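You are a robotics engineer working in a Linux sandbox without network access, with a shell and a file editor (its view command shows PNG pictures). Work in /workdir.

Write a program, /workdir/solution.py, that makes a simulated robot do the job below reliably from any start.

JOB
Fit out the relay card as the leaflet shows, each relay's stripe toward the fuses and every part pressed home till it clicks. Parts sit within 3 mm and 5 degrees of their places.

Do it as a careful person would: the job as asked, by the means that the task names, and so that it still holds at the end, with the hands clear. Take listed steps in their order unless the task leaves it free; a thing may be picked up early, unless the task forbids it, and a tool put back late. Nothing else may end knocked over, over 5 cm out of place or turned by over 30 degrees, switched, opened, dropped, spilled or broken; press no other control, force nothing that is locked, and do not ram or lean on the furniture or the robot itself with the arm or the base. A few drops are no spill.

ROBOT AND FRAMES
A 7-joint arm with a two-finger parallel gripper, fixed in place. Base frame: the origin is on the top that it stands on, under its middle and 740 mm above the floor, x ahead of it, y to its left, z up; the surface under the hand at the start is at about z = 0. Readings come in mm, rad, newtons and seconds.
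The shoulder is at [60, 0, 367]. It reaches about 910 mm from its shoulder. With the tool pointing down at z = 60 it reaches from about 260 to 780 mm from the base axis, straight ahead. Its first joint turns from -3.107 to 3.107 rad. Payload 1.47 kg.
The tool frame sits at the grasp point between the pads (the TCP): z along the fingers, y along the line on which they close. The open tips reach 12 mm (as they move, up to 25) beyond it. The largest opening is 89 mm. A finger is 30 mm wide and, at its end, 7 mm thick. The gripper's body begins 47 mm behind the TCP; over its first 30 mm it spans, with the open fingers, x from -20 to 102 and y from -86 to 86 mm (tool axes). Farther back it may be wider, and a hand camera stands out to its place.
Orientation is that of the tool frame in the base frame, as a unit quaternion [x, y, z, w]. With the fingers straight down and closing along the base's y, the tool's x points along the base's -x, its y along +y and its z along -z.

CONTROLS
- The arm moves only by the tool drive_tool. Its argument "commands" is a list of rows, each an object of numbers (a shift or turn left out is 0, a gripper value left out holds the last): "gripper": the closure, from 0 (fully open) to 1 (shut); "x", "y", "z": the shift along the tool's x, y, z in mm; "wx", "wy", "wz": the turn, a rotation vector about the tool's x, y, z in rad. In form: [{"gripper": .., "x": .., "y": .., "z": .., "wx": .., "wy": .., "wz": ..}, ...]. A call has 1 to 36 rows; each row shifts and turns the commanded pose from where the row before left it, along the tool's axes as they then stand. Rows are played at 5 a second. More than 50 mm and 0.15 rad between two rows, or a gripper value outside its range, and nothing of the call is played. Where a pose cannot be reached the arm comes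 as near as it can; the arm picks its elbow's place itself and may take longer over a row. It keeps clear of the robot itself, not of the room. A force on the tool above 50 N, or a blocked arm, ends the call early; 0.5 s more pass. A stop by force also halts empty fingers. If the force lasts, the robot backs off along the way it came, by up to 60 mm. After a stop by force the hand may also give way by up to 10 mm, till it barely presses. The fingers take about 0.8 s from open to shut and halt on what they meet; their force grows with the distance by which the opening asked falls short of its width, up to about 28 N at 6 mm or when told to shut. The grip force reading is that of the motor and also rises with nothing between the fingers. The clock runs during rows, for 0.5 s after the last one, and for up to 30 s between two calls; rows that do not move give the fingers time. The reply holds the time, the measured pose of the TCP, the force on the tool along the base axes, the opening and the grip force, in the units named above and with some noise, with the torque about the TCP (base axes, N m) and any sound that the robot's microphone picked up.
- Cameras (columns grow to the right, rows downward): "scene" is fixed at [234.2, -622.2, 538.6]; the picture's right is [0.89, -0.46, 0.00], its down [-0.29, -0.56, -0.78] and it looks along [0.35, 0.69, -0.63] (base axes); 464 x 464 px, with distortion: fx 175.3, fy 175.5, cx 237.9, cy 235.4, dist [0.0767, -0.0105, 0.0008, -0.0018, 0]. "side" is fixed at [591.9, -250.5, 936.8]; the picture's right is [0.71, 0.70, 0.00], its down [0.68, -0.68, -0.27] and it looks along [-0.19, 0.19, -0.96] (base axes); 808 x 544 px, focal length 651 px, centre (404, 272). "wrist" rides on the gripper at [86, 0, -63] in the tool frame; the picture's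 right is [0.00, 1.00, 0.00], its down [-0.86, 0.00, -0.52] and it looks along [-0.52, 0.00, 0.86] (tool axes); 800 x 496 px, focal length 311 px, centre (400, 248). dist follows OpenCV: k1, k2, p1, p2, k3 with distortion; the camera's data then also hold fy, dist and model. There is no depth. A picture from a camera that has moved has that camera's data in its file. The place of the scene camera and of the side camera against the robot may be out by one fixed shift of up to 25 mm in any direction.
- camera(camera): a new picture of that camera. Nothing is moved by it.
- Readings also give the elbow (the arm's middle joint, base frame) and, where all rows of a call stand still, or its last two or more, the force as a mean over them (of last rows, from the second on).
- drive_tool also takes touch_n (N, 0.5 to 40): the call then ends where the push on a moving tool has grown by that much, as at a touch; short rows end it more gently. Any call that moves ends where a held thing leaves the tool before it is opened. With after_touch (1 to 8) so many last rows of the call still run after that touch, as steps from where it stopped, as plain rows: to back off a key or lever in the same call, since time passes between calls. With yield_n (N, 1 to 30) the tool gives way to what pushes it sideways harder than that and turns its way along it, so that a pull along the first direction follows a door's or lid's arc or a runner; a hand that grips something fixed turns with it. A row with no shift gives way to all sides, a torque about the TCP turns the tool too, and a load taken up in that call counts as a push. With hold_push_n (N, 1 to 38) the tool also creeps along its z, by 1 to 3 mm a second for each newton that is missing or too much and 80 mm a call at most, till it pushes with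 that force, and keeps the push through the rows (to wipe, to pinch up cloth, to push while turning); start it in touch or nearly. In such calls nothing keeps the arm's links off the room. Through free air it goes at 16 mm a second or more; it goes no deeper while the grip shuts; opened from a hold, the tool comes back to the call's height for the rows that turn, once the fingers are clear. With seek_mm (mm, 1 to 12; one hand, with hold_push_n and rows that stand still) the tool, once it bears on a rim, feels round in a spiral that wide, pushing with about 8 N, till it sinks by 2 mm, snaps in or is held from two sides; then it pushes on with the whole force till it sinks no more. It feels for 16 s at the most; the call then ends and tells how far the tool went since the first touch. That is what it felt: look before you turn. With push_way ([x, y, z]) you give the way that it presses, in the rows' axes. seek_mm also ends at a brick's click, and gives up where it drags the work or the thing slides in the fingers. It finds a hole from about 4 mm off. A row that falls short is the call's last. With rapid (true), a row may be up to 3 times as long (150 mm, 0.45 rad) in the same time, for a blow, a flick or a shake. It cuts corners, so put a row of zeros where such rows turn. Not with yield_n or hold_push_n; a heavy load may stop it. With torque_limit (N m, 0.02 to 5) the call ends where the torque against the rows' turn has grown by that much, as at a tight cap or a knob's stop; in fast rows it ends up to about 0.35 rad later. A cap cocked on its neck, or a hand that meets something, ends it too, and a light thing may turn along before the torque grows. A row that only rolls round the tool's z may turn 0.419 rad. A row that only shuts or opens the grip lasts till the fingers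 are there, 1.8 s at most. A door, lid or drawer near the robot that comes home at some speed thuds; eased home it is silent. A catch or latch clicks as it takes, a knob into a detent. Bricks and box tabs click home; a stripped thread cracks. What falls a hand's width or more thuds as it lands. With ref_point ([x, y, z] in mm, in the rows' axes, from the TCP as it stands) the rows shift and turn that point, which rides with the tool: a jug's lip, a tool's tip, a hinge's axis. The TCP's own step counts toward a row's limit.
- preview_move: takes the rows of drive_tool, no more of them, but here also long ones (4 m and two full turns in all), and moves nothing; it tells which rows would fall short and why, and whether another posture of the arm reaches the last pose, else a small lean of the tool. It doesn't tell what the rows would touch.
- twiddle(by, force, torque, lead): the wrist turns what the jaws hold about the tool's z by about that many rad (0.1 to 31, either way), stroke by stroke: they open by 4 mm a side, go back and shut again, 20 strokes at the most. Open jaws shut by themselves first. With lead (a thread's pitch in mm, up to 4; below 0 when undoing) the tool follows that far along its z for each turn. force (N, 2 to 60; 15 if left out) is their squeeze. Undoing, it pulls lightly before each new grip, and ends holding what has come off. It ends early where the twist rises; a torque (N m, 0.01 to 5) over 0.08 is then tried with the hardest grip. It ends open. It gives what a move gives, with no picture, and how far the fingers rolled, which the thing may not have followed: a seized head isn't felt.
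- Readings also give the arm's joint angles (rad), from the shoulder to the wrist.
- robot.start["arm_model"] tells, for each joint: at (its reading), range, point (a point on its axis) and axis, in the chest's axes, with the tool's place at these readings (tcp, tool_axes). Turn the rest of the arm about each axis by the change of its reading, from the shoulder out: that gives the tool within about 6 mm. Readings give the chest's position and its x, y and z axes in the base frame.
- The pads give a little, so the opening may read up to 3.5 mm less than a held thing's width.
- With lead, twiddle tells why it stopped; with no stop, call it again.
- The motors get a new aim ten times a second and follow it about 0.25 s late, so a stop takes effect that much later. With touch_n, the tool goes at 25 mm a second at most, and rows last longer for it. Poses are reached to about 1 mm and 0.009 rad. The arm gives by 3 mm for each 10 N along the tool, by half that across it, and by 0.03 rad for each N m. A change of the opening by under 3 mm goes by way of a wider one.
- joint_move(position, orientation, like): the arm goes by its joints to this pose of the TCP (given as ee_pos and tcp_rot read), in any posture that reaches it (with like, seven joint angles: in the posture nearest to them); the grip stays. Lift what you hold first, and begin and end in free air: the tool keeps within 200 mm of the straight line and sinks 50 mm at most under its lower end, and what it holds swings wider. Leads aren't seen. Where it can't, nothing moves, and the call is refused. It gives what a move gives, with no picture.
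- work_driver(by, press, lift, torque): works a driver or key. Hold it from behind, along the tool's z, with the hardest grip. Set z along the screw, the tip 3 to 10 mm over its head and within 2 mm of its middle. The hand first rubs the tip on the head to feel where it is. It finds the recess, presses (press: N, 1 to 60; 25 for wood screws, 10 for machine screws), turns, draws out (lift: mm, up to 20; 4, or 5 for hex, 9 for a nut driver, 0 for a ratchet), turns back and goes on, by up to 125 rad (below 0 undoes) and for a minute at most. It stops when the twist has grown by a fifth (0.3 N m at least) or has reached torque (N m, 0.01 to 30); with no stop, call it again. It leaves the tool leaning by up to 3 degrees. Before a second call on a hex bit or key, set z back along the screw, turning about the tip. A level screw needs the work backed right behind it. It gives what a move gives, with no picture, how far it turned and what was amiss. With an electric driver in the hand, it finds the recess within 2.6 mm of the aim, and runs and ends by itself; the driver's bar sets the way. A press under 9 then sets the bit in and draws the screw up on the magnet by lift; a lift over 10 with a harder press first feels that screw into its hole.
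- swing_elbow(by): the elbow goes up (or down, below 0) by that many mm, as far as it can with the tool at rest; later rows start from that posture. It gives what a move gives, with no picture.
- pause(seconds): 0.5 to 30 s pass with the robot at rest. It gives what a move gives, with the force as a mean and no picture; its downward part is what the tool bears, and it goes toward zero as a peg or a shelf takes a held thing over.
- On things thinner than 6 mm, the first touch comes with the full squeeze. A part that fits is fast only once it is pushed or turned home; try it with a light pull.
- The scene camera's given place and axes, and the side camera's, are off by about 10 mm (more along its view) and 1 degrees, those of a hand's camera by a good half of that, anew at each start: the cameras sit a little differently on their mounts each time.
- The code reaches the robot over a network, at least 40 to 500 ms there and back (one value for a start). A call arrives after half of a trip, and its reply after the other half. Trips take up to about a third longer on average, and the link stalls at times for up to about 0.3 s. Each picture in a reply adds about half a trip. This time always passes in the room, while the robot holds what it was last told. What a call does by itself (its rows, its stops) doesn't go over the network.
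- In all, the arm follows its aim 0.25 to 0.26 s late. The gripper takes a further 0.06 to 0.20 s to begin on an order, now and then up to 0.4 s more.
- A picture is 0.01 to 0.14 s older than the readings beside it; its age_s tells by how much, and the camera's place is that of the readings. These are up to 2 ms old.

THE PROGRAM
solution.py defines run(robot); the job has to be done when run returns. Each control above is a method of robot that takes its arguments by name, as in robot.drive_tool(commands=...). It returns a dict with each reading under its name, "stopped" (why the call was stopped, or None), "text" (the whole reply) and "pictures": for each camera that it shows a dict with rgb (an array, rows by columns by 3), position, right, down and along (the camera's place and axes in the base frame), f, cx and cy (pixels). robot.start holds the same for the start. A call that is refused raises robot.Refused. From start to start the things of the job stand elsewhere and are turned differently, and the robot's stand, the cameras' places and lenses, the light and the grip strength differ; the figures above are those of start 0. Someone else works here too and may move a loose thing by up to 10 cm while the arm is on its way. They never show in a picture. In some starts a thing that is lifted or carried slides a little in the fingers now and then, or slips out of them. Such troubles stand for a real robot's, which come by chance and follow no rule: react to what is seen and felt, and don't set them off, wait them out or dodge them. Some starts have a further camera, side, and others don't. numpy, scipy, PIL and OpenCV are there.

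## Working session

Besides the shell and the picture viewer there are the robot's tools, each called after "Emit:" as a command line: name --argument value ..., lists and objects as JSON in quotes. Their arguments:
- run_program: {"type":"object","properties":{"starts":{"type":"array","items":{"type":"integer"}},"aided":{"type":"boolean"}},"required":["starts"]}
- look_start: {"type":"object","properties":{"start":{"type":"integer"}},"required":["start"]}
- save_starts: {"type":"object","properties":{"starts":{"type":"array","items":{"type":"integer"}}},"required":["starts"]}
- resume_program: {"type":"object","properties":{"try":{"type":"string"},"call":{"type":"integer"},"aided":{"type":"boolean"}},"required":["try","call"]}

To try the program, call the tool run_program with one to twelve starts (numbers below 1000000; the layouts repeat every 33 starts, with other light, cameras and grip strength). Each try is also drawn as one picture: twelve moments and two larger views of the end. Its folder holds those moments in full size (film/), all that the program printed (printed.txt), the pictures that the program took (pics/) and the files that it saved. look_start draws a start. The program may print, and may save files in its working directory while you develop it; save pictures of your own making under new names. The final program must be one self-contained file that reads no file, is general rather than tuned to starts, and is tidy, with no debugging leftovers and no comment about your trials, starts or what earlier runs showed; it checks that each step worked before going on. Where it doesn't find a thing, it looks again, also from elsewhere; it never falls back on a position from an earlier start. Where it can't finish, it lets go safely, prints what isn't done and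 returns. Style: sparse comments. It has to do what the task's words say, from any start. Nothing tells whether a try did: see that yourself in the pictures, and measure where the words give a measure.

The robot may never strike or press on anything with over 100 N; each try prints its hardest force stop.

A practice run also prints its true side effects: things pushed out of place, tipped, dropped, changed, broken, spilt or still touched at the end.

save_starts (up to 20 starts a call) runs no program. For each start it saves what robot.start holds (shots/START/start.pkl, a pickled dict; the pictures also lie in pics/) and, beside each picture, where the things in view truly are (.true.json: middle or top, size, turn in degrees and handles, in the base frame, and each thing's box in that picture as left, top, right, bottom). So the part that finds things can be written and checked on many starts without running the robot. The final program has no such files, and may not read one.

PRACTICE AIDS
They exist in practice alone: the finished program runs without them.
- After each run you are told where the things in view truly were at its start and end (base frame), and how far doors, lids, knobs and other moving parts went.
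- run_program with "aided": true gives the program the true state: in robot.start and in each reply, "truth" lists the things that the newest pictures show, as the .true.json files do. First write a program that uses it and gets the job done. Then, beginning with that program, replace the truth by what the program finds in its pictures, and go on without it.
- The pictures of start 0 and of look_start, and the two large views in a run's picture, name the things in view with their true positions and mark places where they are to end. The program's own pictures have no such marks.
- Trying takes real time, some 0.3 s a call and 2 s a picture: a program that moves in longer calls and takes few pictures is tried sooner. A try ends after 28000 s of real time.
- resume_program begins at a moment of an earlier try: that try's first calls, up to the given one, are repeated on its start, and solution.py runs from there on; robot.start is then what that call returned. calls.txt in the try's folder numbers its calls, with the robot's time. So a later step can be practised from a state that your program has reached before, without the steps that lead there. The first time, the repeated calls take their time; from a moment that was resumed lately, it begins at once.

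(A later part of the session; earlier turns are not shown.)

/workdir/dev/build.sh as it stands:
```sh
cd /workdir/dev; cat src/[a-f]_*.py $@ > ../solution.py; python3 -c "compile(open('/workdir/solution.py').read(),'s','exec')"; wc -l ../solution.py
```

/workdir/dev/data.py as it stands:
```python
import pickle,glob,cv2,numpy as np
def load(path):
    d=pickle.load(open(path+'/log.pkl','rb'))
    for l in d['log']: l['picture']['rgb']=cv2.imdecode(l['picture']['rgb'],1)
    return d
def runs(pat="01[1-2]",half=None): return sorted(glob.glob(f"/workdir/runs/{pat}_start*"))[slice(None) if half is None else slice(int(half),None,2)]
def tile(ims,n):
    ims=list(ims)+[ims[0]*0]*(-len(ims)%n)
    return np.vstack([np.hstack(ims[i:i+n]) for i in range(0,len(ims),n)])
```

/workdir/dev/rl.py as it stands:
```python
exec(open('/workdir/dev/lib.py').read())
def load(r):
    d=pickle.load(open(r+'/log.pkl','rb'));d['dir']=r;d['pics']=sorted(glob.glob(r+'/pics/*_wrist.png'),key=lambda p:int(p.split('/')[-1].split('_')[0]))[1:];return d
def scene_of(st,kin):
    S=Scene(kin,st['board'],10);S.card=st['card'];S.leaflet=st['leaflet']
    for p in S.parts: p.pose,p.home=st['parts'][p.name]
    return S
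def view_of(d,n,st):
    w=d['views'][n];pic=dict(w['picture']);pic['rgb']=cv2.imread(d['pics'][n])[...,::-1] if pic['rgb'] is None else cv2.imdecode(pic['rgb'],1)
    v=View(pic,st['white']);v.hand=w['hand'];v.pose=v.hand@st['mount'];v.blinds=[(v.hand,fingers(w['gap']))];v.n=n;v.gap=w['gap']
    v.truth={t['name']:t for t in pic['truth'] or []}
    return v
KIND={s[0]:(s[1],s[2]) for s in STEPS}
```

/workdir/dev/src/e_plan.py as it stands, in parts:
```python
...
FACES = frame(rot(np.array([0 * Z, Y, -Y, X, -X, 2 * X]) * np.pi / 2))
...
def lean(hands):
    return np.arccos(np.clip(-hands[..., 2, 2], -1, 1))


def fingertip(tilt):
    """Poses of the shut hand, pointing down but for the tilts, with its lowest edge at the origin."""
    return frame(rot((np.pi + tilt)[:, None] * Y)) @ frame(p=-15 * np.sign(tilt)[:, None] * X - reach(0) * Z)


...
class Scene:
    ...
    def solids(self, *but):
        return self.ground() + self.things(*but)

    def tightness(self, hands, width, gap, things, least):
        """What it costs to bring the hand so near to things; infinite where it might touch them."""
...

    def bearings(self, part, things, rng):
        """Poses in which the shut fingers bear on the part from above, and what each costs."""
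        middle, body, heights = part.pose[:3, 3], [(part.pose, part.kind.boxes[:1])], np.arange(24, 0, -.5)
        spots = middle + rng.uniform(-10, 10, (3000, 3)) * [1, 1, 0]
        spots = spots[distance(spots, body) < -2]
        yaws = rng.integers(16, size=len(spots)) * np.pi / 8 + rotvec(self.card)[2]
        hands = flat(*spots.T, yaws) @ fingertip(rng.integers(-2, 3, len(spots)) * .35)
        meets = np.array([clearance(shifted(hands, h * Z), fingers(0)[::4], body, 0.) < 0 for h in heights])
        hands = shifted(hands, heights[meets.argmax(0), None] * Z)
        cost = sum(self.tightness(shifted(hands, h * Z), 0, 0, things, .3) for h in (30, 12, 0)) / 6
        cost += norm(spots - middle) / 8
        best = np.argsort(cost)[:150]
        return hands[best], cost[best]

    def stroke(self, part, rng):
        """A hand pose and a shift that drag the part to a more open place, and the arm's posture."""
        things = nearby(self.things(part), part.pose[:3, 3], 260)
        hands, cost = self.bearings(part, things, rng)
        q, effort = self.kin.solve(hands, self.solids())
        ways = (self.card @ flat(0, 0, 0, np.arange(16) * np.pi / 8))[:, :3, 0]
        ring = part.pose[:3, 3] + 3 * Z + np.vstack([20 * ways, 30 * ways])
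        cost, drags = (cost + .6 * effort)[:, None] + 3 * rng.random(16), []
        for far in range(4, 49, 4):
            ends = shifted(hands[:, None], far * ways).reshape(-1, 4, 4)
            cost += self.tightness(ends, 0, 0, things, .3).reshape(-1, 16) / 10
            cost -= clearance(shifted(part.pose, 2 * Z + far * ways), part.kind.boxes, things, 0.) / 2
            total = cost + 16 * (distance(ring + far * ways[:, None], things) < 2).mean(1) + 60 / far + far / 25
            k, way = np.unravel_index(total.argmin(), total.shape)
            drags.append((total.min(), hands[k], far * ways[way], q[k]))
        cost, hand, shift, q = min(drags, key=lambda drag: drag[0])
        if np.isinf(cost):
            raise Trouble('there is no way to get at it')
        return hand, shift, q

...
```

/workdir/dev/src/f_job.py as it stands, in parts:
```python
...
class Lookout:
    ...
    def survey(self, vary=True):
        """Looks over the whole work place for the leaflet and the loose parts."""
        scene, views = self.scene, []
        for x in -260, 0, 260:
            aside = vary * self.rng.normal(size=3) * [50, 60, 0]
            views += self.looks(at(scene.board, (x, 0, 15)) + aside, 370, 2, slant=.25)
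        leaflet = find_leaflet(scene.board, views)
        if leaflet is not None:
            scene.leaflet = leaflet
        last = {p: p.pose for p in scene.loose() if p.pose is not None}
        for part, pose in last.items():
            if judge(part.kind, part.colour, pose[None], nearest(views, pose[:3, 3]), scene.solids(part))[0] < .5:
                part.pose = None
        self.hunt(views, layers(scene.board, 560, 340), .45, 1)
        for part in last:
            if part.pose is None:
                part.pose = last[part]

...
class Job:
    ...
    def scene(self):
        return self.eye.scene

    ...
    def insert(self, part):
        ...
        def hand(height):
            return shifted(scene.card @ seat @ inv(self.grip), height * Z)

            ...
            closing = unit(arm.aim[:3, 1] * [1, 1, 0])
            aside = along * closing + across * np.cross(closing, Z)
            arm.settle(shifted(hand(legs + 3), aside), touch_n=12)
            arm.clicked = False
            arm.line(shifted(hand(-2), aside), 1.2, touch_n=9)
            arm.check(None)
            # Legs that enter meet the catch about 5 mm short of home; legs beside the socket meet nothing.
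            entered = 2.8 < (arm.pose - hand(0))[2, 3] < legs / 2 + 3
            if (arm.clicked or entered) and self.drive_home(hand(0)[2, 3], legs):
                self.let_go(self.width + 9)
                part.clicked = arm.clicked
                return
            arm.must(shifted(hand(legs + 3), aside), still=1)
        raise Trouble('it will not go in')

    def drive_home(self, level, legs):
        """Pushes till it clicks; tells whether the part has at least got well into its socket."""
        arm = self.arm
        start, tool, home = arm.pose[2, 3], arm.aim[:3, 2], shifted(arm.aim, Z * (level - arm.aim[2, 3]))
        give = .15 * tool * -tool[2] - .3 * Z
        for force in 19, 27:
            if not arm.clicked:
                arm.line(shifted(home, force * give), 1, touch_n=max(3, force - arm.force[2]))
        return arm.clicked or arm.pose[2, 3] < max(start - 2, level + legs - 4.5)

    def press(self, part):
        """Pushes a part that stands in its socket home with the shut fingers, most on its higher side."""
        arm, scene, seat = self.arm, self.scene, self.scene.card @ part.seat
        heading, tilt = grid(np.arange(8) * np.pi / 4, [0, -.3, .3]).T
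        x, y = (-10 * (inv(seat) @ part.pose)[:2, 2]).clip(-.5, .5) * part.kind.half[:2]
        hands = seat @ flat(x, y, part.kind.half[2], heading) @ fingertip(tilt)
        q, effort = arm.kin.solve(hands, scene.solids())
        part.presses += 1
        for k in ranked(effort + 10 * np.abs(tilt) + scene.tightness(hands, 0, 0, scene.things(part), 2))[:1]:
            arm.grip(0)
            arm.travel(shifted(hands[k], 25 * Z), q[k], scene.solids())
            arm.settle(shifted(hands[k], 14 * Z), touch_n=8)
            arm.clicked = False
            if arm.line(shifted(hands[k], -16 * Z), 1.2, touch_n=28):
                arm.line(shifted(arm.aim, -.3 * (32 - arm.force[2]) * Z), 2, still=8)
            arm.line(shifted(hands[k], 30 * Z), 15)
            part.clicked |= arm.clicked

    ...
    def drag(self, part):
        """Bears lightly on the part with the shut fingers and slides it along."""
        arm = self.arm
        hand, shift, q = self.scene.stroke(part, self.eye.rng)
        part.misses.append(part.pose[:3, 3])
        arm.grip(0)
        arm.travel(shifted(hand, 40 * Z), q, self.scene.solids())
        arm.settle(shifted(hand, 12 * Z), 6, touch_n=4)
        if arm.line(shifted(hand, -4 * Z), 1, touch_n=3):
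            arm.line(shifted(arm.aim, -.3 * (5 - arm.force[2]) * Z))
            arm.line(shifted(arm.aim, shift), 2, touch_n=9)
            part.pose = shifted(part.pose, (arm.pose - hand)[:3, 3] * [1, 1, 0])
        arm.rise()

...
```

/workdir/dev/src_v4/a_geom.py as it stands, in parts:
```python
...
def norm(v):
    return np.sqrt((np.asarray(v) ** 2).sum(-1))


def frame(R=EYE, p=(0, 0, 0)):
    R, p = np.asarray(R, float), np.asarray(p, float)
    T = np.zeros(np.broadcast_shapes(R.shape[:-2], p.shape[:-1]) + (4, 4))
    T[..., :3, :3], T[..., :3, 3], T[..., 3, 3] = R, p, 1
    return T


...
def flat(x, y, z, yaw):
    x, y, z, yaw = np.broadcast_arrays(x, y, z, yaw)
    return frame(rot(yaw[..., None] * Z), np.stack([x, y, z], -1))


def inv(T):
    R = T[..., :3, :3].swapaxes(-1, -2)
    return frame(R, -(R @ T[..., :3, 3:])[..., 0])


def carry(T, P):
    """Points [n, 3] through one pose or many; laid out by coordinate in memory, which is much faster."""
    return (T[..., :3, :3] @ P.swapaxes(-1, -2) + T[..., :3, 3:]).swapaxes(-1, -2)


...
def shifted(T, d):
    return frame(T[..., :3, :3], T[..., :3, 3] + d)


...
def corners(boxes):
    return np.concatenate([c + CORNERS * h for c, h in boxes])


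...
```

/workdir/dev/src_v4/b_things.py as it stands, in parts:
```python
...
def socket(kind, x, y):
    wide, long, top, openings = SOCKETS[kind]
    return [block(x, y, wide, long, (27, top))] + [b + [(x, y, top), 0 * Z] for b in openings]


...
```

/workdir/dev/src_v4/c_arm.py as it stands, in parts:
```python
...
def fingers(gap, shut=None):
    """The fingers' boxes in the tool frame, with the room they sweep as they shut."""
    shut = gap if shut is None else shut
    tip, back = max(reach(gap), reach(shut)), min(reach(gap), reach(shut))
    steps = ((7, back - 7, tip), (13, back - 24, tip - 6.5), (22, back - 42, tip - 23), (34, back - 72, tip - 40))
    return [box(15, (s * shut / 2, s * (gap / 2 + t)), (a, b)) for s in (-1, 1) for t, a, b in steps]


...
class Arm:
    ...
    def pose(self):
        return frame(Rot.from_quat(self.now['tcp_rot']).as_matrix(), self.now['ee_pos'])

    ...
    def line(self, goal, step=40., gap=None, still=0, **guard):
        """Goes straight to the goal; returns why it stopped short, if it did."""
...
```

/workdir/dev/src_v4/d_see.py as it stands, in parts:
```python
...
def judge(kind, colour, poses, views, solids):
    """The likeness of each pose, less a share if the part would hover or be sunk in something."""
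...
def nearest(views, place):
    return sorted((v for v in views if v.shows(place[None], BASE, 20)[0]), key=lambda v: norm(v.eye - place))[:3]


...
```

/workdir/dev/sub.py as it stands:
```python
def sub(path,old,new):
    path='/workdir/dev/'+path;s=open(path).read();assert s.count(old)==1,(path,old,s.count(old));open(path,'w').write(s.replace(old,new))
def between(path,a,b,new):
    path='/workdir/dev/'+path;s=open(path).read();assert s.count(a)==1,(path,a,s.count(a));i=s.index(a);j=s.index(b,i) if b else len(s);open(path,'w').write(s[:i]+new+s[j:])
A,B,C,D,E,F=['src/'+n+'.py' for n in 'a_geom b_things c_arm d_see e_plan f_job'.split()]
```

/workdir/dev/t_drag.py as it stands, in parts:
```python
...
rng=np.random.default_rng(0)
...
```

```bash
cd /workdir/dev; cat > t_push.py <<'E'
exec(open('rl.py').read())
import sys,collections
rows=[]
for r in sorted(sum([glob.glob('../runs/%s_*'%p) for p in sys.argv[1:]],[])):
    try: d=load(r)
    except Exception: continue
    L=d['log']
    for i,x in enumerate(L):
        if x['f']=='insert': name=x['args'][1][1]
        if x['f']=='in_hand' and x.get('out') is not None: grip=x['out']
        if x['f']=='drive_home':
            j=i+1;calls=[]
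            while L[j]['f']=='drive_tool' and 'touch_n' in L[j]['args']: calls.append(L[j]);j+=1
            prev=L[i-1]; level=x['args'][1]
            P=[np.array(c['out']['ee_pos']) for c in [prev]+calls]
            clicked=[k for k,c in enumerate([prev]+calls) if c['out'].get('heard')]
            n=(calls or [prev])[-1]['n']
            tr=[t for w in d['views'] if w['call']>n for t in w['picture']['truth'] or [] if t['name']==name]
            rows.append((len(calls),clicked[0] if clicked else -1,r[8:],name,'lean',int(np.degrees(lean(grip))),'grip',prev['out']['grasp_force'],'short',[round(p[2]-level,1) for p in P],'drift',[round(norm((p-P[0])[:2]),1) for p in P[1:]],'Fz',[c['out']['contact_force'][2] for c in [prev]+calls],'Fxy',[round(norm(c['out']['contact_force'][:2]),1) for c in [prev]+calls],'tilt',tr[0]['tilt'] if tr else None,x.get('out')))
print(collections.Counter(x[:2] for x in rows))
for x in sorted(rows,key=lambda x:x[1]):
    if x[0]==2: print(*x[1:])
D=np.array([x[11][0] for x in rows if x[0]==1]); print('drift of first-push clicks',np.percentile(D,[50,90,99,100]))
E
python3 t_push.py 018 019 020 021
```

```text
Counter({(1, 1): 290, (2, 2): 16, (2, -1): 10})
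-1 018_start141 red fuse lean 29 grip 27.9 short [np.float64(4.7), np.float64(2.9), np.float64(2.6)] drift [np.float64(0.8), np.float64(0.7)] Fz [0.4, -0.1, 2.8] Fxy [np.float64(0.6), np.float64(0.9), np.float64(1.7)] tilt 0 True
-1 020_start136 red fuse lean 39 grip 23.3 short [np.float64(1.4), np.float64(0.9), np.float64(0.8)] drift [np.float64(0.6), np.float64(0.7)] Fz [0.8, 16.1, 19.3] Fxy [np.float64(2.0), np.float64(4.5), np.float64(3.7)] tilt 48 True
-1 020_start174 white relay lean 45 grip 27.9 short [np.float64(4.8), np.float64(3.2), np.float64(0.7)] drift [np.float64(0.1), np.float64(0.3)] Fz [1.1, 1.2, 0.6] Fxy [np.float64(0.7), np.float64(1.6), np.float64(0.2)] tilt 5 True
-1 020_start174 green fuse lean 33 grip 28.1 short [np.float64(5.3), np.float64(3.6), np.float64(1.9)] drift [np.float64(0.4), np.float64(0.0)] Fz [0.3, 0.8, 1.6] Fxy [np.float64(0.8), np.float64(2.1), np.float64(1.9)] tilt 0 True
-1 020_start180 green fuse lean 32 grip 27.9 short [np.float64(5.4), np.float64(4.4), np.float64(1.0)] drift [np.float64(1.1), np.float64(3.5)] Fz [1.0, 1.5, 25.8] Fxy [np.float64(0.9), np.float64(0.9), np.float64(1.8)] tilt 0 True
-1 021_start168 green fuse lean 41 grip 28.0 short [np.float64(6.4), np.float64(2.8), np.float64(0.4)] drift [np.float64(3.2), np.float64(8.7)] Fz [1.0, 0.9, 5.2] Fxy [np.float64(0.6), np.float64(1.3), np.float64(0.3)] tilt 135 True
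-1 021_start168 green fuse lean 49 grip 27.6 short [np.float64(8.9), np.float64(8.1), np.float64(-4.8)] drift [np.float64(0.0), np.float64(5.8)] Fz [1.6, 2.2, 19.1] Fxy [np.float64(2.1), np.float64(1.3), np.float64(16.5)] tilt 180 True
-1 021_start171 green fuse lean 37 grip 23.2 short [np.float64(4.6), np.float64(-0.2), np.float64(-3.5)] drift [np.float64(2.0), np.float64(1.9)] Fz [-0.4, 17.1, 19.3] Fxy [np.float64(0.3), np.float64(1.2), np.float64(2.4)] tilt 1 True
-1 021_start175 white relay lean 3 grip 22.6 short [np.float64(5.7), np.float64(2.6), np.float64(-0.9)] drift [np.float64(2.3), np.float64(3.9)] Fz [-0.2, 0.1, 21.1] Fxy [np.float64(0.4), np.float64(1.9), np.float64(5.3)] tilt 6 True
-1 021_start181 short terminal block lean 27 grip 27.9 short [np.float64(6.9), np.float64(7.1), np.float64(7.1)] drift [np.float64(1.3), np.float64(0.2)] Fz [1.7, 2.2, 1.4] Fxy [np.float64(0.4), np.float64(1.1), np.float64(0.8)] tilt 0 False
2 018_start140 yellow fuse lean 32 grip 20.7 short [np.float64(4.9), np.float64(3.3), np.float64(-1.1)] drift [np.float64(0.2), np.float64(0.9)] Fz [0.5, 1.5, 1.8] Fxy [np.float64(0.4), np.float64(1.6), np.float64(0.3)] tilt 0 True
2 018_start155 green fuse lean 35 grip 27.7 short [np.float64(6.5), np.float64(4.5), np.float64(-0.4)] drift [np.float64(0.5), np.float64(0.8)] Fz [-0.3, -1.2, 25.1] Fxy [np.float64(2.7), np.float64(3.4), np.float64(3.4)] tilt 1 True
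2 018_start162 yellow fuse lean 34 grip 27.5 short [np.float64(5.7), np.float64(3.7), np.float64(-0.1)] drift [np.float64(0.7), np.float64(0.5)] Fz [-0.6, 1.8, 1.9] Fxy [np.float64(0.7), np.float64(0.3), np.float64(3.2)] tilt 0 True
2 019_start158 white relay lean 0 grip 27.7 short [np.float64(5.3), np.float64(1.7), np.float64(-0.1)] drift [np.float64(0.4), np.float64(0.8)] Fz [0.4, -4.6, 18.9] Fxy [np.float64(0.8), np.float64(0.7), np.float64(13.9)] tilt 1 True
2 019_start158 red fuse lean 37 grip 28.0 short [np.float64(8.7), np.float64(3.0), np.float64(-1.3)] drift [np.float64(1.3), np.float64(1.7)] Fz [0.6, -2.9, 20.5] Fxy [np.float64(0.8), np.float64(3.4), np.float64(3.8)] tilt 0 True
2 020_start139 green fuse lean 30 grip 27.8 short [np.float64(4.5), np.float64(2.7), np.float64(-1.0)] drift [np.float64(0.6), np.float64(0.9)] Fz [0.9, 0.4, 22.2] Fxy [np.float64(0.2), np.float64(1.0), np.float64(4.9)] tilt 0 True
2 020_start174 red fuse lean 43 grip 27.9 short [np.float64(6.1), np.float64(5.2), np.float64(-2.1)] drift [np.float64(0.1), np.float64(2.6)] Fz [0.9, 1.1, 24.5] Fxy [np.float64(2.3), np.float64(2.6), np.float64(2.9)] tilt 0 True
2 020_start180 blue relay lean 41 grip 28.1 short [np.float64(4.6), np.float64(0.8), np.float64(-0.3)] drift [np.float64(0.4), np.float64(0.4)] Fz [1.7, -4.9, 22.3] Fxy [np.float64(1.6), np.float64(1.0), np.float64(8.0)] tilt 3 True
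2 020_start191 white relay lean 7 grip 28.1 short [np.float64(5.2), np.float64(3.8), np.float64(-0.1)] drift [np.float64(0.3), np.float64(0.5)] Fz [1.3, 0.5, 0.8] Fxy [np.float64(0.6), np.float64(0.8), np.float64(1.1)] tilt 0 True
2 021_start166 yellow fuse lean 35 grip 26.1 short [np.float64(6.2), np.float64(3.5), np.float64(-2.3)] drift [np.float64(0.2), np.float64(0.4)] Fz [0.2, 1.7, 1.5] Fxy [np.float64(1.1), np.float64(1.7), np.float64(1.5)] tilt 0 True
2 021_start170 red fuse lean 35 grip 27.4 short [np.float64(6.0), np.float64(3.1), np.float64(-2.5)] drift [np.float64(1.8), np.float64(3.0)] Fz [0.1, -1.2, 23.1] Fxy [np.float64(1.5), np.float64(4.4), np.float64(6.1)] tilt 0 True
2 021_start170 yellow fuse lean 33 grip 27.5 short [np.float64(5.6), np.float64(3.5), np.float64(-2.7)] drift [np.float64(0.3), np.float64(1.3)] Fz [0.2, 1.4, 21.1] Fxy [np.float64(1.1), np.float64(1.1), np.float64(2.2)] tilt 0 True
2 021_start171 red fuse lean 38 grip 22.8 short [np.float64(5.4), np.float64(1.7), np.float64(-3.3)] drift [np.float64(0.2), np.float64(0.3)] Fz [0.7, -2.5, 18.2] Fxy [np.float64(0.3), np.float64(1.5), np.float64(4.1)] tilt 0 True
2 021_start171 yellow fuse lean 29 grip 23.5 short [np.float64(4.7), np.float64(3.4), np.float64(-5.0)] drift [np.float64(0.5), np.float64(0.7)] Fz [1.6, 0.3, 22.7] Fxy [np.float64(0.8), np.float64(1.2), np.float64(5.4)] tilt 0 True
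2 021_start175 yellow fuse lean 30 grip 23.0 short [np.float64(4.9), np.float64(-1.4), np.float64(-3.4)] drift [np.float64(1.0), np.float64(0.2)] Fz [0.4, 12.8, 16.8] Fxy [np.float64(0.8), np.float64(1.6), np.float64(3.7)] tilt 1 True
2 021_start182 green fuse lean 37 grip 27.5 short [np.float64(5.2), np.float64(3.2), np.float64(-0.9)] drift [np.float64(0.4), np.float64(0.2)] Fz [0.8, 0.9, 21.4] Fxy [np.float64(0.0), np.float64(1.2), np.float64(4.5)] tilt 1 True
drift of first-push clicks [0.3 0.7 1.4 3.1]
```

```bash
cd /workdir/dev; cat > /tmp/e.py <<'E'
exec(open('/workdir/dev/sub.py').read())
between(F,'    def drive_home(','    def press(','''    def drive_home(self, level, legs):
        """Pushes till it clicks; tells whether the part has at least got well into its socket."""
        arm = self.arm
        start, tool, home = arm.pose, arm.aim[:3, 2], shifted(arm.aim, Z * (level - arm.aim[2, 3]))
        give = .15 * tool * -tool[2] - .3 * Z
        for force in 19, 27:
            arm.line(shifted(home, force * give), 1, touch_n=max(3, force - arm.force[2]))
            # More force would only pry at a part that stays high or turns in the fingers.
            if arm.clicked or arm.pose[2, 3] > level + 7.5 or norm((arm.pose - start)[:2, 3]) > 2:
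                break
        return arm.clicked or arm.pose[2, 3] < max(start[2, 3] - 2, level + legs - 4.5)

''')
sub(F,"if (arm.clicked or entered) and self.drive_home(hand(0)[2, 3], legs):","if arm.clicked or entered and self.drive_home(hand(0)[2, 3], legs):")
sub(F,"""            if judge(part.kind, part.colour, pose[None], nearest(views, pose[:3, 3]), scene.solids(part))[0] < .5:
""","""            close = nearest(views, pose[:3, 3])
            if close and judge(part.kind, part.colour, pose[None], close, scene.solids(part))[0] < .5:
""")
sub(F,"""            part.pose = shifted(part.pose, (arm.pose - hand)[:3, 3] * [1, 1, 0])
""","""            part.pose, part.misses = shifted(part.pose, (arm.pose - hand)[:3, 3] * [1, 1, 0]), []
""")
between(E,'    def bearings(','    def stroke(','''    def bearings(self, part, things, rng):
        """Poses in which the shut finger tips lie flat on the part's uppermost face, and what each costs."""
        face = FACES[(part.pose @ FACES)[:, 2, 2].argmax()]
        top = carry(inv(face), corners(part.kind.boxes))[:, 2].max()
        spots = rng.uniform(-1, 1, (1500, 2)) * (np.abs(part.kind.half @ face[:3, :2]) - 2)
        yaws, aside = rng.integers(16, size=1500) * np.pi / 8, rng.uniform(-1, 1, (1500, 3)) * [13, 5, 0]
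        hands = part.pose @ face @ flat(*spots.T, top, yaws) @ fingertip(0 * yaws) @ frame(p=aside)
        cost = sum(self.tightness(shifted(hands, h * Z), 0, 0, things, .3) for h in (30, 12, 0)) / 6
        cost += norm(spots) / 8 + norm(aside) / 12
        best = np.argsort(cost)[:150]
        return hands[best], cost[best]

''')
E
python3 /tmp/e.py; python3 lint.py; awk 'length>120' src/*.py; cat t_drag.py; cat t_drags.py
```

```text
exec(open('/workdir/dev/rl.py').read())
import time,os
rng=np.random.default_rng(0)
d=load('/workdir/runs/'+sys.argv[1]);kin=Kinematics(d['start']);st=d['end']
def settle(T,k,solids,rounds):
    n=len(T)
    for r in range(rounds):
        s=np.array([1.2,1.2,1.2,.1,.1,.1])*(1 if r<rounds*.6 else .3)
        stp=rng.normal(size=(n,10,6))*s*(rng.random((n,10,6))<.6);stp[:,0]=0;stp[:,1]=[0,0,-s[2],0,0,0]
        tr=nudged(T[:,None],stp);c=clearance(tr.reshape(-1,4,4),k.boxes,solids,.1).reshape(n,10)
        cost=tr[...,2,3]+.15*norm(stp[...,:2])+1e3*(c<0)*(1-c)
        T=tr[np.arange(n),cost.argmin(1)]
    return T
for i in map(int,sys.argv[2].split(',')):
    S=scene_of(st,kin)
    for j,p in enumerate(S.parts): p.pose,p.home=(S.card@p.seat,True) if j<i else (None,False)
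    p=S.parts[i];k=p.kind;n=12;solids=nearby(S.solids(p),S.card[:3,3],200)
    T=S.card@frame(Rot.random(n,random_state=i).as_matrix(),np.c_[rng.uniform(-70,70,n),rng.normal(size=n)*8-3,np.full(n,85)])
    for T in settle(T,k,solids,260):
        p.pose=T;log=[]
        for it in range(8):
            pl=S.plan(p,False) or S.plan(p,False,True)
            if pl and pl.cost<16: log.append('ok%.0f'%pl.cost);break
            L=(inv(S.card)@p.pose)[:3,3].round().astype(int).tolist();t=time.time()
            try: hand,shift,q=S.stroke(p,rng)
            except Trouble: log.append('%s NOWAY'%L);break
            T=p.pose;goal=T[:3,3]+shift
            for r in range(120):
                stp=rng.normal(size=(14,6))*[.5,.5,.2,.01,.01,.04];stp[:4]=0;stp[1:,:2]+=unit((goal-T[:3,3])[:2])*.6
                tr=nudged(T,stp);c=clearance(tr,k.boxes,solids,.1)
                T=tr[(norm(tr[:,:2,3]-goal[:2])+1e3*(c<-.1)+2*np.abs(stp[:,5])+.7*tr[:,2,3]).argmin()]
            p.pose=settle(T[None],k,solids,60)[0]
            log.append('%s%s d%s'%(L,'(%.0f)'%pl.cost if pl else '',(shift@S.card[:3,:3])[:2].round().astype(int).tolist()))
        print(p.name[:8],' '.join(log),flush=True)
exec(open('rl.py').read())
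for r in sorted(glob.glob('../runs/%s_*'%sys.argv[1])):
    d=load(r);L=d['log']
    for i,x in enumerate(L):
        if x['f']=='stroke':
            name=x['args'][1][1];C=x['state']['card']
            if not x.get('out'): print(r[12:],name,'no way');continue
            hand,shift,q=x['out'];calls=[c for c in L[i+1:i+16] if c['f']=='drive_tool']
            dr=[c for c in calls if c['args'].get('touch_n')==9]
            if not dr: print(r[12:],name,'no touch');continue
            c=dr[0];n=c['n'];k=[j for j,y in enumerate(calls) if y is c][0]
            T=lambda W:[t for w in W for t in w['picture']['truth'] or [] if t['name']==name]
            a,b=T([w for w in d['views'] if w['call']<n]),T([w for w in d['views'] if w['call']>n])
            f=lambda t:'%s y%d t%d'%(at(inv(C),t['centre']).round().astype(int).tolist(),(t['yaw']-np.degrees(rotvec(C)[2]))%180,t['tilt'])
            went=(np.array(c['out']['ee_pos'])-calls[k-1]['out']['ee_pos'])@C[:3,:3]
            print(r[17:],name[:7],f(a[-1]),'->',f(b[0]) if b else '?','lean %d'%np.degrees(lean(hand)),'want',(shift@C[:3,:3])[:2].round().astype(int).tolist(),'went',went[:2].round().astype(int).tolist(),'Fz',calls[k-1]['out']['contact_force'][2],c['out']['contact_force'][2],'stop' if c['out']['stopped'] else '')
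```

```bash
cd /workdir/dev; cat lib.py | head -20; time timeout 550 python3 t_drag.py 019_start158 5,7
```

```text
import os,sys,time
sys.path.append('/workdir/dev')
os.environ['OMP_NUM_THREADS']='1'
for f in ('a_geom','b_things','c_arm','d_see','e_plan'): exec(compile(open(f'/workdir/dev/src/{f}.py').read(),f,'exec'))
from data import *
cv2.setNumThreads(1)
np.set_printoptions(precision=2,suppress=True,linewidth=200)
def tool(now): return frame(Rot.from_quat(now['tcp_rot']).as_matrix(),now['ee_pos'])
def mkviews(d):
    m0=inv(tool(d['start']))@View(d['start']['pictures']['wrist']).pose
    white=whiteness(d['log'][0]['picture']['rgb']);V=[]
    for l in d['log']:
        v=View(l['picture'],white);v.hand=frame((v.pose@inv(m0))[:3,:3],l['now']['ee_pos']);v.pose=v.hand@m0;v.tag=l['tag'];v.truth={t['name']:t for t in l['truth'] or []}
        v.blinds=[(v.hand,fingers(l['now']['finger_gap']))];V.append(v)
    return V,m0
def draw(v,items,centre=None,half=70,z=2,gamma=.8):
    im=(255*np.clip(v.rgb[...,::-1]/255,0,1)**gamma).astype(np.uint8)
    o=np.zeros(2)
    if centre is not None:
        o=np.round(v.project(np.asarray(centre,float)[None])[0]-half);im=cv2.warpAffine(im,np.float32([[1,0,-o[0]],[0,1,-o[1]]]),(2*half,2*half))
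green fu ok10
green fu ok14
green fu [-67, -10, 45] d[-11, 11] [-71, -3, 43] NOWAY
green fu [-63, -9, 42] d[8, 0] [-61, -8, 42] d[-5, -11] [-63, -9, 42] d[-8, 8] [-71, -1, 42] d[11, -5] [-62, -6, 41] d[11, 5] [-60, -2, 41] d[0, -4] [-62, -5, 41](29) d[7, 3] [-61, -1, 40] NOWAY
green fu [49, -13, 38](20) d[0, -40] ok6
green fu ok10
green fu [13, -3, 32] d[0, -16] ok10
green fu ok11
green fu [12, -4, 31] d[15, 6] ok10
green fu ok11
green fu ok10
green fu [-73, 2, 37] NOWAY
long ter [32, 6, 36] d[-18, -8] [14, -1, 36] d[16, 0] [30, -1, 36](21) d[-11, 5] [18, 4, 36] d[16, 0] [35, 4, 36](21) d[-14, -14] [20, -8, 36] d[11, 11] [33, 3, 36] d[-14, -14] [19, -11, 36](18) d[14, 14]
long ter [19, -9, 35] d[8, 8] [27, -1, 35] d[-8, -8] [18, -8, 35] d[15, 6] ok14
long ter [-9, -2, 36](17) d[40, 0] [31, -2, 36](17) d[44, 0] ok15
long ter ok16
long ter [-65, -36, 44](21) d[0, -40] ok10
long ter [16, -8, 36] d[0, -44] ok13
long ter ok15
long ter [-49, -1, 44](18) d[32, 0] ok16
long ter [3, -3, 44] d[32, 0] [36, -1, 44](16) d[0, 48] [34, 45, 44] d[15, 37] ok10
real	9m10.021s
user	9m8.107s
sys	0m0.803s
```

```bash
cd /workdir/dev; cat > /tmp/e.py <<'E'
exec(open('/workdir/dev/sub.py').read())
between(E,'    def bearings(','    def stroke(','''    def bearings(self, part, things, rng):
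        """Poses in which the shut finger tips bear on the part's uppermost face, best flat, and what each costs."""
        face, n = FACES[(part.pose @ FACES)[:, 2, 2].argmax()], 2000
        top = carry(inv(face), corners(part.kind.boxes))[:, 2].max()
        spots = rng.uniform(-1, 1, (n, 2)) * (np.abs(part.kind.half @ face[:3, :2]) - 2)
        yaws, tilts = rng.integers(16, size=n) * np.pi / 8, rng.choice([0, 0, 0, 0, -.5, .5], n)
        aside = rng.uniform(-1, 1, (n, 3)) * [13, 5, 0] * (tilts == 0)[:, None]
        hands = part.pose @ face @ flat(*spots.T, top, yaws) @ fingertip(tilts) @ frame(p=aside)
        cost = sum(self.tightness(shifted(hands, h * Z), 0, 0, things, .3) for h in (30, 12, 0)) / 6
        cost += norm(spots) / 8 + norm(aside) / 12 + 12 * np.abs(tilts)
        best = np.argsort(cost)[:150]
        return hands[best], cost[best]

''')
E
python3 /tmp/e.py; python3 lint.py; awk 'length>120' src/*.py; time timeout 420 python3 t_drag.py 019_start158 5
```

```text
green fu ok10
green fu ok14
green fu [-67, -10, 45] d[-7, -3] [-67, -10, 45] d[-7, -3] [-67, -11, 45] d[-7, 3] [-71, -6, 42](25) d[3, 7] [-69, -2, 40] d[-12, 0] [-69, -3, 40](22) d[-11, 5] [-69, -3, 40](21) d[-48, 0] ok15
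green fu [-63, -9, 42] d[8, 0] [-62, -9, 41] d[8, 0] [-61, -8, 42] d[8, 0] [-62, -8, 42] d[-41, 17] [-71, -2, 42] d[-41, 17] ok10
green fu [49, -13, 38](20) d[0, -36] ok8
green fu ok10
green fu [13, -3, 32] d[0, -16] [11, -19, 34] d[0, -48] ok3
green fu ok11
green fu [12, -4, 31] d[11, 5] ok10
green fu ok11
green fu ok10
green fu [-73, 2, 37] d[-40, 0] ok10
real	4m20.015s
user	4m17.768s
sys	0m0.575s
```

```bash
cd /workdir/dev; cp -r src src_v5; sh build.sh; grep -n "truth\|pickle\|open(\|INJECT\|practice" ../solution.py
```

```text
1647 ../solution.py
```

Emit:
run_program --starts '[200,201,202,203,204,205,206,207,208,209]'

```text
start 200: the program ran to its end; ended at 1462 s after 791 calls; force stops 0; side effects: none; picture: runs/022_start200/film.png
truly, at the start (base frame, mm): orange relay middle [342.0, 91.0, 27.0], turned -99.0 degrees; blue relay middle [294.0, 30.0, 27.0], turned 96.0 degrees; white relay middle [188.0, 214.0, 18.0], turned -76.0 degrees; red fuse middle [594.0, -6.0, 14.0], turned 59.0 degrees; yellow fuse middle [574.0, -353.0, 9.0], turned 34.0 degrees; green fuse middle [565.0, -47.0, 14.0], turned -128.0 degrees; short terminal block middle [716.0, -80.0, 22.0], turned 90.0 degrees; long terminal block middle [691.0, -290.0, 22.0], turned -14.0 degrees; relay card middle [463.0, -74.0, 25.0], turned -45.0 degrees; relay kit board middle [488.0, -49.0, 12.0], turned -45.0 degrees; relay card leaflet middle [675.0, 138.0, 133.0], turned -45.0 degrees
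truly, at the end (base frame, mm): orange relay middle [439.0, -6.0, 49.0], turned -45.0 degrees; blue relay middle [485.0, -52.0, 49.0], turned -45.0 degrees; white relay middle [531.0, -98.0, 49.0], turned -45.0 degrees; red fuse middle [385.0, -37.0, 46.0], turned 135.0 degrees; yellow fuse middle [411.0, -62.0, 46.0], turned -45.0 degrees; green fuse middle [436.0, -88.0, 46.0], turned 135.0 degrees; short terminal block middle [467.0, -119.0, 42.0], turned 135.0 degrees; long terminal block middle [498.0, -150.0, 42.0], turned 135.0 degrees; relay card middle [463.0, -74.0, 25.0], turned -45.0 degrees; relay kit board middle [488.0, -49.0, 12.0], turned -45.0 degrees; relay card leaflet middle [675.0, 138.0, 133.0], turned -45.0 degrees
red fuse: it is no longer where it was
yellow fuse: it has slipped out of the fingers
All parts are fitted.

start 201: the program ran to its end; ended at 911 s after 486 calls; force stops 0; side effects: none; picture: runs/022_start201/film.png
truly, at the start (base frame, mm): orange relay middle [420.0, -98.0, 14.0], turned -155.0 degrees; blue relay middle [388.0, -3.0, 27.0], turned 12.0 degrees; white relay middle [311.0, -448.0, 27.0], turned 157.0 degrees; red fuse middle [93.0, -457.0, 5.0], turned 128.0 degrees; yellow fuse middle [327.0, -590.0, 14.0], turned 106.0 degrees; green fuse middle [147.0, -485.0, 14.0], turned 42.0 degrees; short terminal block middle [273.0, -687.0, 13.0], turned -10.0 degrees; long terminal block middle [231.0, -414.0, 22.0], turned -88.0 degrees; relay card middle [225.0, -280.0, 25.0], turned -90.0 degrees; relay kit board middle [260.0, -280.0, 12.0], turned -90.0 degrees
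truly, at the end (base frame, mm): orange relay middle [256.0, -215.0, 49.0], turned -90.0 degrees; blue relay middle [256.0, -280.0, 49.0], turned -90.0 degrees; white relay middle [256.0, -345.0, 49.0], turned -90.0 degrees; red fuse middle [196.0, -198.0, 46.0], turned -90.0 degrees; yellow fuse middle [196.0, -234.0, 46.0], turned 90.0 degrees; green fuse middle [196.0, -270.0, 46.0], turned -90.0 degrees; short terminal block middle [196.0, -314.0, 42.0], turned 90.0 degrees; long terminal block middle [196.0, -358.0, 42.0], turned -90.0 degrees; relay card middle [225.0, -280.0, 25.0], turned -90.0 degrees; relay kit board middle [260.0, -280.0, 12.0], turned -90.0 degrees; relay card leaflet middle [530.0, -323.0, 133.0], turned -90.0 degrees
orange relay: it has slipped out of the fingers
All parts are fitted.

start 202: the program ran to its end; ended at 1591 s after 675 calls; force stops 0; side effects: none; picture: runs/022_start202/film.png
truly, at the start (base frame, mm): orange relay middle [670.0, -234.0, 27.0], turned -144.0 degrees; blue relay middle [713.0, -498.0, 14.0], turned 173.0 degrees; white relay middle [502.0, -422.0, 27.0], turned 30.0 degrees; red fuse middle [545.0, -365.0, 14.0], turned -101.0 degrees; yellow fuse middle [318.0, -385.0, 14.0], turned 151.0 degrees; green fuse middle [169.0, -151.0, 7.0], turned -79.0 degrees; short terminal block middle [343.0, -425.0, 22.0], turned 115.0 degrees; long terminal block middle [610.0, -286.0, 22.0], turned -11.0 degrees; relay card middle [470.0, -275.0, 25.0], turned -180.0 degrees; relay kit board middle [470.0, -310.0, 12.0], turned -180.0 degrees
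truly, at the end (base frame, mm): orange relay middle [535.0, -306.0, 49.0], turned -180.0 degrees; blue relay middle [747.0, -556.0, 14.0], turned 174.0 degrees; white relay middle [502.0, -422.0, 27.0], turned 30.0 degrees; red fuse middle [545.0, -365.0, 14.0], turned -101.0 degrees; yellow fuse middle [318.0, -385.0, 14.0], turned 150.0 degrees; green fuse middle [169.0, -151.0, 7.0], turned -79.0 degrees; short terminal block middle [343.0, -425.0, 22.0], turned 115.0 degrees; long terminal block middle [610.0, -286.0, 22.0], turned -11.0 degrees; relay card middle [470.0, -275.0, 25.0], turned -180.0 degrees; relay kit board middle [470.0, -310.0, 12.0], turned -180.0 degrees; relay card leaflet middle [462.0, -576.0, 133.0], turned 180.0 degrees
blue relay: it is no longer where it was
blue relay: there is no way to get at it
blue relay: there is no way to get at it
blue relay: there is no way to get at it
blue relay: there is no way to get at it
blue relay: there is no way to get at it
blue relay: there is no way to get at it
blue relay: there is no way to get at it
blue relay: there is no way to get at it
blue relay: there is no way to get at it
blue relay: there is no way to get at it
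blue relay: there is no way to get at it
blue relay: there is no way to get at it
blue relay: there is no way to get at it
blue relay: there is no way to get at it
blue relay: there is no way to get at it
blue relay: there is no way to get at it
blue relay: there is no way to get at it
blue relay: there is no way to get at it
blue relay: there is no way to get at it
blue relay: there is no way to get at it
blue relay: there is no way to get at it
blue relay: there is no way to get at it
blue relay: there is no way to get at it
blue relay: there is no way to get at it
blue relay: there is no way to get at it
blue relay: there is no way to get at it
Not fitted: blue relay, white relay, red fuse, yellow fuse, green fuse, short terminal block, long terminal block

start 203: the program ran to its end; ended at 1191 s after 621 calls; force stops 0; side effects: none; picture: runs/022_start203/film.png
truly, at the start (base frame, mm): orange relay middle [189.0, 302.0, 27.0], turned -144.0 degrees; blue relay middle [330.0, 422.0, 27.0], turned 110.0 degrees; white relay middle [158.0, 467.0, 18.0], turned 146.0 degrees; red fuse middle [669.0, 208.0, 14.0], turned -146.0 degrees; yellow fuse middle [806.0, 269.0, 5.0], turned -41.0 degrees; green fuse middle [638.0, 307.0, 14.0], turned -25.0 degrees; short terminal block middle [389.0, 441.0, 22.0], turned -36.0 degrees; long terminal block middle [638.0, 415.0, 22.0], turned -103.0 degrees; relay card leaflet middle [426.0, 575.0, 133.0], turned 0.0 degrees; relay kit board middle [430.0, 310.0, 12.0], turned 0.0 degrees; relay card middle [430.0, 275.0, 25.0], turned 0.0 degrees
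truly, at the end (base frame, mm): orange relay middle [365.0, 306.0, 49.0], turned 0.0 degrees; blue relay middle [430.0, 306.0, 49.0], turned 0.0 degrees; white relay middle [495.0, 306.0, 49.0], turned 0.0 degrees; red fuse middle [348.0, 246.0, 46.0], turned 0.0 degrees; yellow fuse middle [384.0, 246.0, 46.0], turned -180.0 degrees; green fuse middle [420.0, 246.0, 46.0], turned -180.0 degrees; short terminal block middle [464.0, 246.0, 42.0], turned 0.0 degrees; long terminal block middle [509.0, 246.0, 42.0], turned 180.0 degrees; relay card middle [430.0, 275.0, 25.0], turned 0.0 degrees; relay kit board middle [430.0, 310.0, 12.0], turned 0.0 degrees; relay card leaflet middle [426.0, 575.0, 133.0], turned 0.0 degrees
orange relay: it has slipped out of the fingers
white relay: it has slipped out of the fingers
All parts are fitted.

start 204: the program ran to its end; ended at 903 s after 525 calls; force stops 0; side effects: none; picture: runs/022_start204/film.png
truly, at the start (base frame, mm): orange relay middle [265.0, 345.0, 27.0], turned 168.0 degrees; blue relay middle [196.0, 360.0, 27.0], turned -89.0 degrees; white relay middle [43.0, 323.0, 27.0], turned 115.0 degrees; red fuse middle [605.0, 309.0, 14.0], turned 137.0 degrees; yellow fuse middle [701.0, 221.0, 5.0], turned -179.0 degrees; green fuse middle [606.0, 117.0, 13.0], turned 90.0 degrees; short terminal block middle [404.0, 349.0, 22.0], turned 50.0 degrees; long terminal block middle [388.0, 121.0, 22.0], turned 143.0 degrees; relay card leaflet middle [338.0, 517.0, 133.0], turned 0.0 degrees; relay card middle [330.0, 225.0, 25.0], turned 0.0 degrees; relay kit board middle [330.0, 260.0, 12.0], turned 0.0 degrees
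truly, at the end (base frame, mm): orange relay middle [265.0, 256.0, 49.0], turned 0.0 degrees; blue relay middle [330.0, 256.0, 49.0], turned 0.0 degrees; white relay middle [396.0, 256.0, 49.0], turned 0.0 degrees; red fuse middle [248.0, 196.0, 46.0], turned -180.0 degrees; yellow fuse middle [284.0, 196.0, 46.0], turned 0.0 degrees; green fuse middle [320.0, 196.0, 46.0], turned -180.0 degrees; short terminal block middle [364.0, 196.0, 42.0], turned 180.0 degrees; long terminal block middle [408.0, 196.0, 42.0], turned 0.0 degrees; relay card middle [330.0, 225.0, 25.0], turned 0.0 degrees; relay kit board middle [330.0, 260.0, 12.0], turned 0.0 degrees; relay card leaflet middle [338.0, 517.0, 133.0], turned 0.0 degrees
All parts are fitted.

start 205: the program ran to its end; ended at 841 s after 488 calls; force stops 0; side effects: none; picture: runs/022_start205/film.png
truly, at the start (base frame, mm): orange relay middle [329.0, 416.0, 27.0], turned 36.0 degrees; blue relay middle [93.0, 370.0, 18.0], turned 50.0 degrees; white relay middle [459.0, 447.0, 27.0], turned 116.0 degrees; red fuse middle [746.0, 193.0, 14.0], turned -132.0 degrees; yellow fuse middle [621.0, 184.0, 14.0], turned 65.0 degrees; green fuse middle [825.0, 315.0, 5.0], turned -51.0 degrees; short terminal block middle [623.0, 344.0, 22.0], turned 103.0 degrees; long terminal block middle [633.0, 296.0, 22.0], turned -63.0 degrees; relay card middle [480.0, 275.0, 25.0], turned 0.0 degrees; relay kit board middle [480.0, 310.0, 12.0], turned 0.0 degrees
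truly, at the end (base frame, mm): orange relay middle [415.0, 306.0, 49.0], turned 0.0 degrees; blue relay middle [480.0, 306.0, 49.0], turned 0.0 degrees; white relay middle [545.0, 306.0, 49.0], turned 0.0 degrees; red fuse middle [398.0, 246.0, 46.0], turned 180.0 degrees; yellow fuse middle [434.0, 246.0, 46.0], turned 180.0 degrees; green fuse middle [470.0, 246.0, 46.0], turned 0.0 degrees; short terminal block middle [514.0, 246.0, 42.0], turned 0.0 degrees; long terminal block middle [559.0, 246.0, 42.0], turned 180.0 degrees; relay card middle [480.0, 275.0, 25.0], turned 0.0 degrees; relay kit board middle [480.0, 310.0, 12.0], turned 0.0 degrees; relay card leaflet middle [480.0, 575.0, 133.0], turned 0.0 degrees
All parts are fitted.

start 206: the program ran to its end; ended at 1087 s after 589 calls; force stops 0; side effects: none; picture: runs/022_start206/film.png
truly, at the start (base frame, mm): orange relay middle [186.0, -227.0, 27.0], turned -99.0 degrees; blue relay middle [387.0, -275.0, 27.0], turned -178.0 degrees; white relay middle [310.0, -19.0, 18.0], turned 84.0 degrees; red fuse middle [324.0, -383.0, 14.0], turned -64.0 degrees; yellow fuse middle [234.0, -650.0, 14.0], turned 60.0 degrees; green fuse middle [386.0, -501.0, 14.0], turned -89.0 degrees; short terminal block middle [207.0, -788.0, 13.0], turned -136.0 degrees; long terminal block middle [254.0, -542.0, 22.0], turned 132.0 degrees; relay card leaflet middle [529.0, -419.0, 133.0], turned -91.0 degrees; relay card middle [225.0, -380.0, 25.0], turned -90.0 degrees; relay kit board middle [260.0, -380.0, 12.0], turned -90.0 degrees
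truly, at the end (base frame, mm): orange relay middle [256.0, -315.0, 49.0], turned -90.0 degrees; blue relay middle [256.0, -380.0, 49.0], turned -90.0 degrees; white relay middle [256.0, -445.0, 49.0], turned -90.0 degrees; red fuse middle [196.0, -298.0, 46.0], turned 90.0 degrees; yellow fuse middle [196.0, -334.0, 46.0], turned 90.0 degrees; green fuse middle [196.0, -370.0, 46.0], turned 90.0 degrees; short terminal block middle [196.0, -414.0, 42.0], turned 90.0 degrees; long terminal block middle [196.0, -458.0, 42.0], turned -90.0 degrees; relay card middle [225.0, -380.0, 25.0], turned -90.0 degrees; relay kit board middle [260.0, -380.0, 12.0], turned -90.0 degrees; relay card leaflet middle [529.0, -419.0, 133.0], turned -91.0 degrees
yellow fuse: it has slid too far in the fingers
short terminal block: it is no longer where it was
All parts are fitted.

start 207: the program ran to its end; ended at 1224 s after 648 calls; force stops 0; side effects: none; picture: runs/022_start207/film.png
truly, at the start (base frame, mm): orange relay middle [256.0, -279.0, 27.0], turned -151.0 degrees; blue relay middle [177.0, -259.0, 27.0], turned 52.0 degrees; white relay middle [231.0, -79.0, 18.0], turned 114.0 degrees; red fuse middle [112.0, -706.0, 11.0], turned 9.0 degrees; yellow fuse middle [386.0, -717.0, 14.0], turned 88.0 degrees; green fuse middle [101.0, -603.0, 7.0], turned 172.0 degrees; short terminal block middle [265.0, -598.0, 22.0], turned -55.0 degrees; long terminal block middle [269.0, -671.0, 22.0], turned -141.0 degrees; relay card middle [225.0, -430.0, 25.0], turned -90.0 degrees; relay kit board middle [260.0, -430.0, 12.0], turned -90.0 degrees; relay card leaflet middle [521.0, -440.0, 133.0], turned -89.0 degrees
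truly, at the end (base frame, mm): orange relay middle [256.0, -365.0, 49.0], turned -90.0 degrees; blue relay middle [256.0, -431.0, 49.0], turned -90.0 degrees; white relay middle [256.0, -495.0, 49.0], turned -90.0 degrees; red fuse middle [196.0, -348.0, 46.0], turned -90.0 degrees; yellow fuse middle [196.0, -384.0, 46.0], turned 90.0 degrees; green fuse middle [196.0, -420.0, 46.0], turned -90.0 degrees; short terminal block middle [196.0, -464.0, 42.0], turned 90.0 degrees; long terminal block middle [196.0, -509.0, 42.0], turned 90.0 degrees; relay card middle [225.0, -430.0, 25.0], turned -90.0 degrees; relay kit board middle [260.0, -430.0, 12.0], turned -90.0 degrees; relay card leaflet middle [521.0, -440.0, 133.0], turned -89.0 degrees
white relay: it has slipped out of the fingers
white relay: it has slipped out of the fingers
yellow fuse: it has slipped out of the fingers
All parts are fitted.

start 208: the program ran to its end; ended at 1023 s after 497 calls; force stops 0; side effects: none; picture: runs/022_start208/film.png
truly, at the start (base frame, mm): orange relay middle [305.0, 346.0, 27.0], turned 4.0 degrees; blue relay middle [365.0, 395.0, 27.0], turned -123.0 degrees; white relay middle [123.0, 377.0, 18.0], turned -167.0 degrees; red fuse middle [720.0, 307.0, 14.0], turned -167.0 degrees; yellow fuse middle [533.0, 334.0, 14.0], turned 63.0 degrees; green fuse middle [632.0, 146.0, 14.0], turned 167.0 degrees; short terminal block middle [675.0, 95.0, 13.0], turned -18.0 degrees; long terminal block middle [519.0, 124.0, 22.0], turned 157.0 degrees; relay card leaflet middle [494.0, 531.0, 133.0], turned 0.0 degrees; relay card middle [480.0, 225.0, 25.0], turned 0.0 degrees; relay kit board middle [480.0, 260.0, 12.0], turned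 0.0 degrees
truly, at the end (base frame, mm): orange relay middle [416.0, 256.0, 49.0], turned 0.0 degrees; blue relay middle [480.0, 256.0, 49.0], turned 0.0 degrees; white relay middle [546.0, 256.0, 49.0], turned 0.0 degrees; red fuse middle [398.0, 196.0, 46.0], turned 0.0 degrees; yellow fuse middle [434.0, 196.0, 46.0], turned 180.0 degrees; green fuse middle [470.0, 196.0, 46.0], turned 180.0 degrees; short terminal block middle [514.0, 196.0, 42.0], turned 0.0 degrees; long terminal block middle [558.0, 196.0, 42.0], turned 180.0 degrees; relay card middle [481.0, 225.0, 25.0], turned 0.0 degrees; relay kit board middle [480.0, 260.0, 12.0], turned 0.0 degrees; relay card leaflet middle [494.0, 531.0, 133.0], turned 0.0 degrees
All parts are fitted.

start 209: the program ran to its end; ended at 973 s after 527 calls; force stops 0; side effects: none; picture: runs/022_start209/film.png
truly, at the start (base frame, mm): orange relay middle [424.0, -316.0, 27.0], turned -153.0 degrees; blue relay middle [341.0, -67.0, 27.0], turned 47.0 degrees; white relay middle [408.0, -371.0, 27.0], turned 170.0 degrees; red fuse middle [338.0, -584.0, 14.0], turned -44.0 degrees; yellow fuse middle [298.0, -569.0, 14.0], turned -160.0 degrees; green fuse middle [268.0, -512.0, 22.0], turned -18.0 degrees; short terminal block middle [294.0, -730.0, 13.0], turned 49.0 degrees; long terminal block middle [377.0, -263.0, 22.0], turned -101.0 degrees; relay card middle [275.0, -330.0, 25.0], turned -90.0 degrees; relay kit board middle [310.0, -330.0, 12.0], turned -90.0 degrees; relay card leaflet middle [575.0, -337.0, 133.0], turned -91.0 degrees
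truly, at the end (base frame, mm): orange relay middle [306.0, -265.0, 49.0], turned -90.0 degrees; blue relay middle [306.0, -330.0, 49.0], turned -90.0 degrees; white relay middle [306.0, -395.0, 49.0], turned -90.0 degrees; red fuse middle [246.0, -248.0, 46.0], turned 90.0 degrees; yellow fuse middle [246.0, -284.0, 46.0], turned 90.0 degrees; green fuse middle [246.0, -320.0, 46.0], turned -90.0 degrees; short terminal block middle [246.0, -364.0, 42.0], turned -90.0 degrees; long terminal block middle [246.0, -408.0, 42.0], turned 90.0 degrees; relay card middle [275.0, -330.0, 25.0], turned -90.0 degrees; relay kit board middle [310.0, -330.0, 12.0], turned -90.0 degrees; relay card leaflet middle [575.0, -337.0, 133.0], turned -91.0 degrees
All parts are fitted.
```

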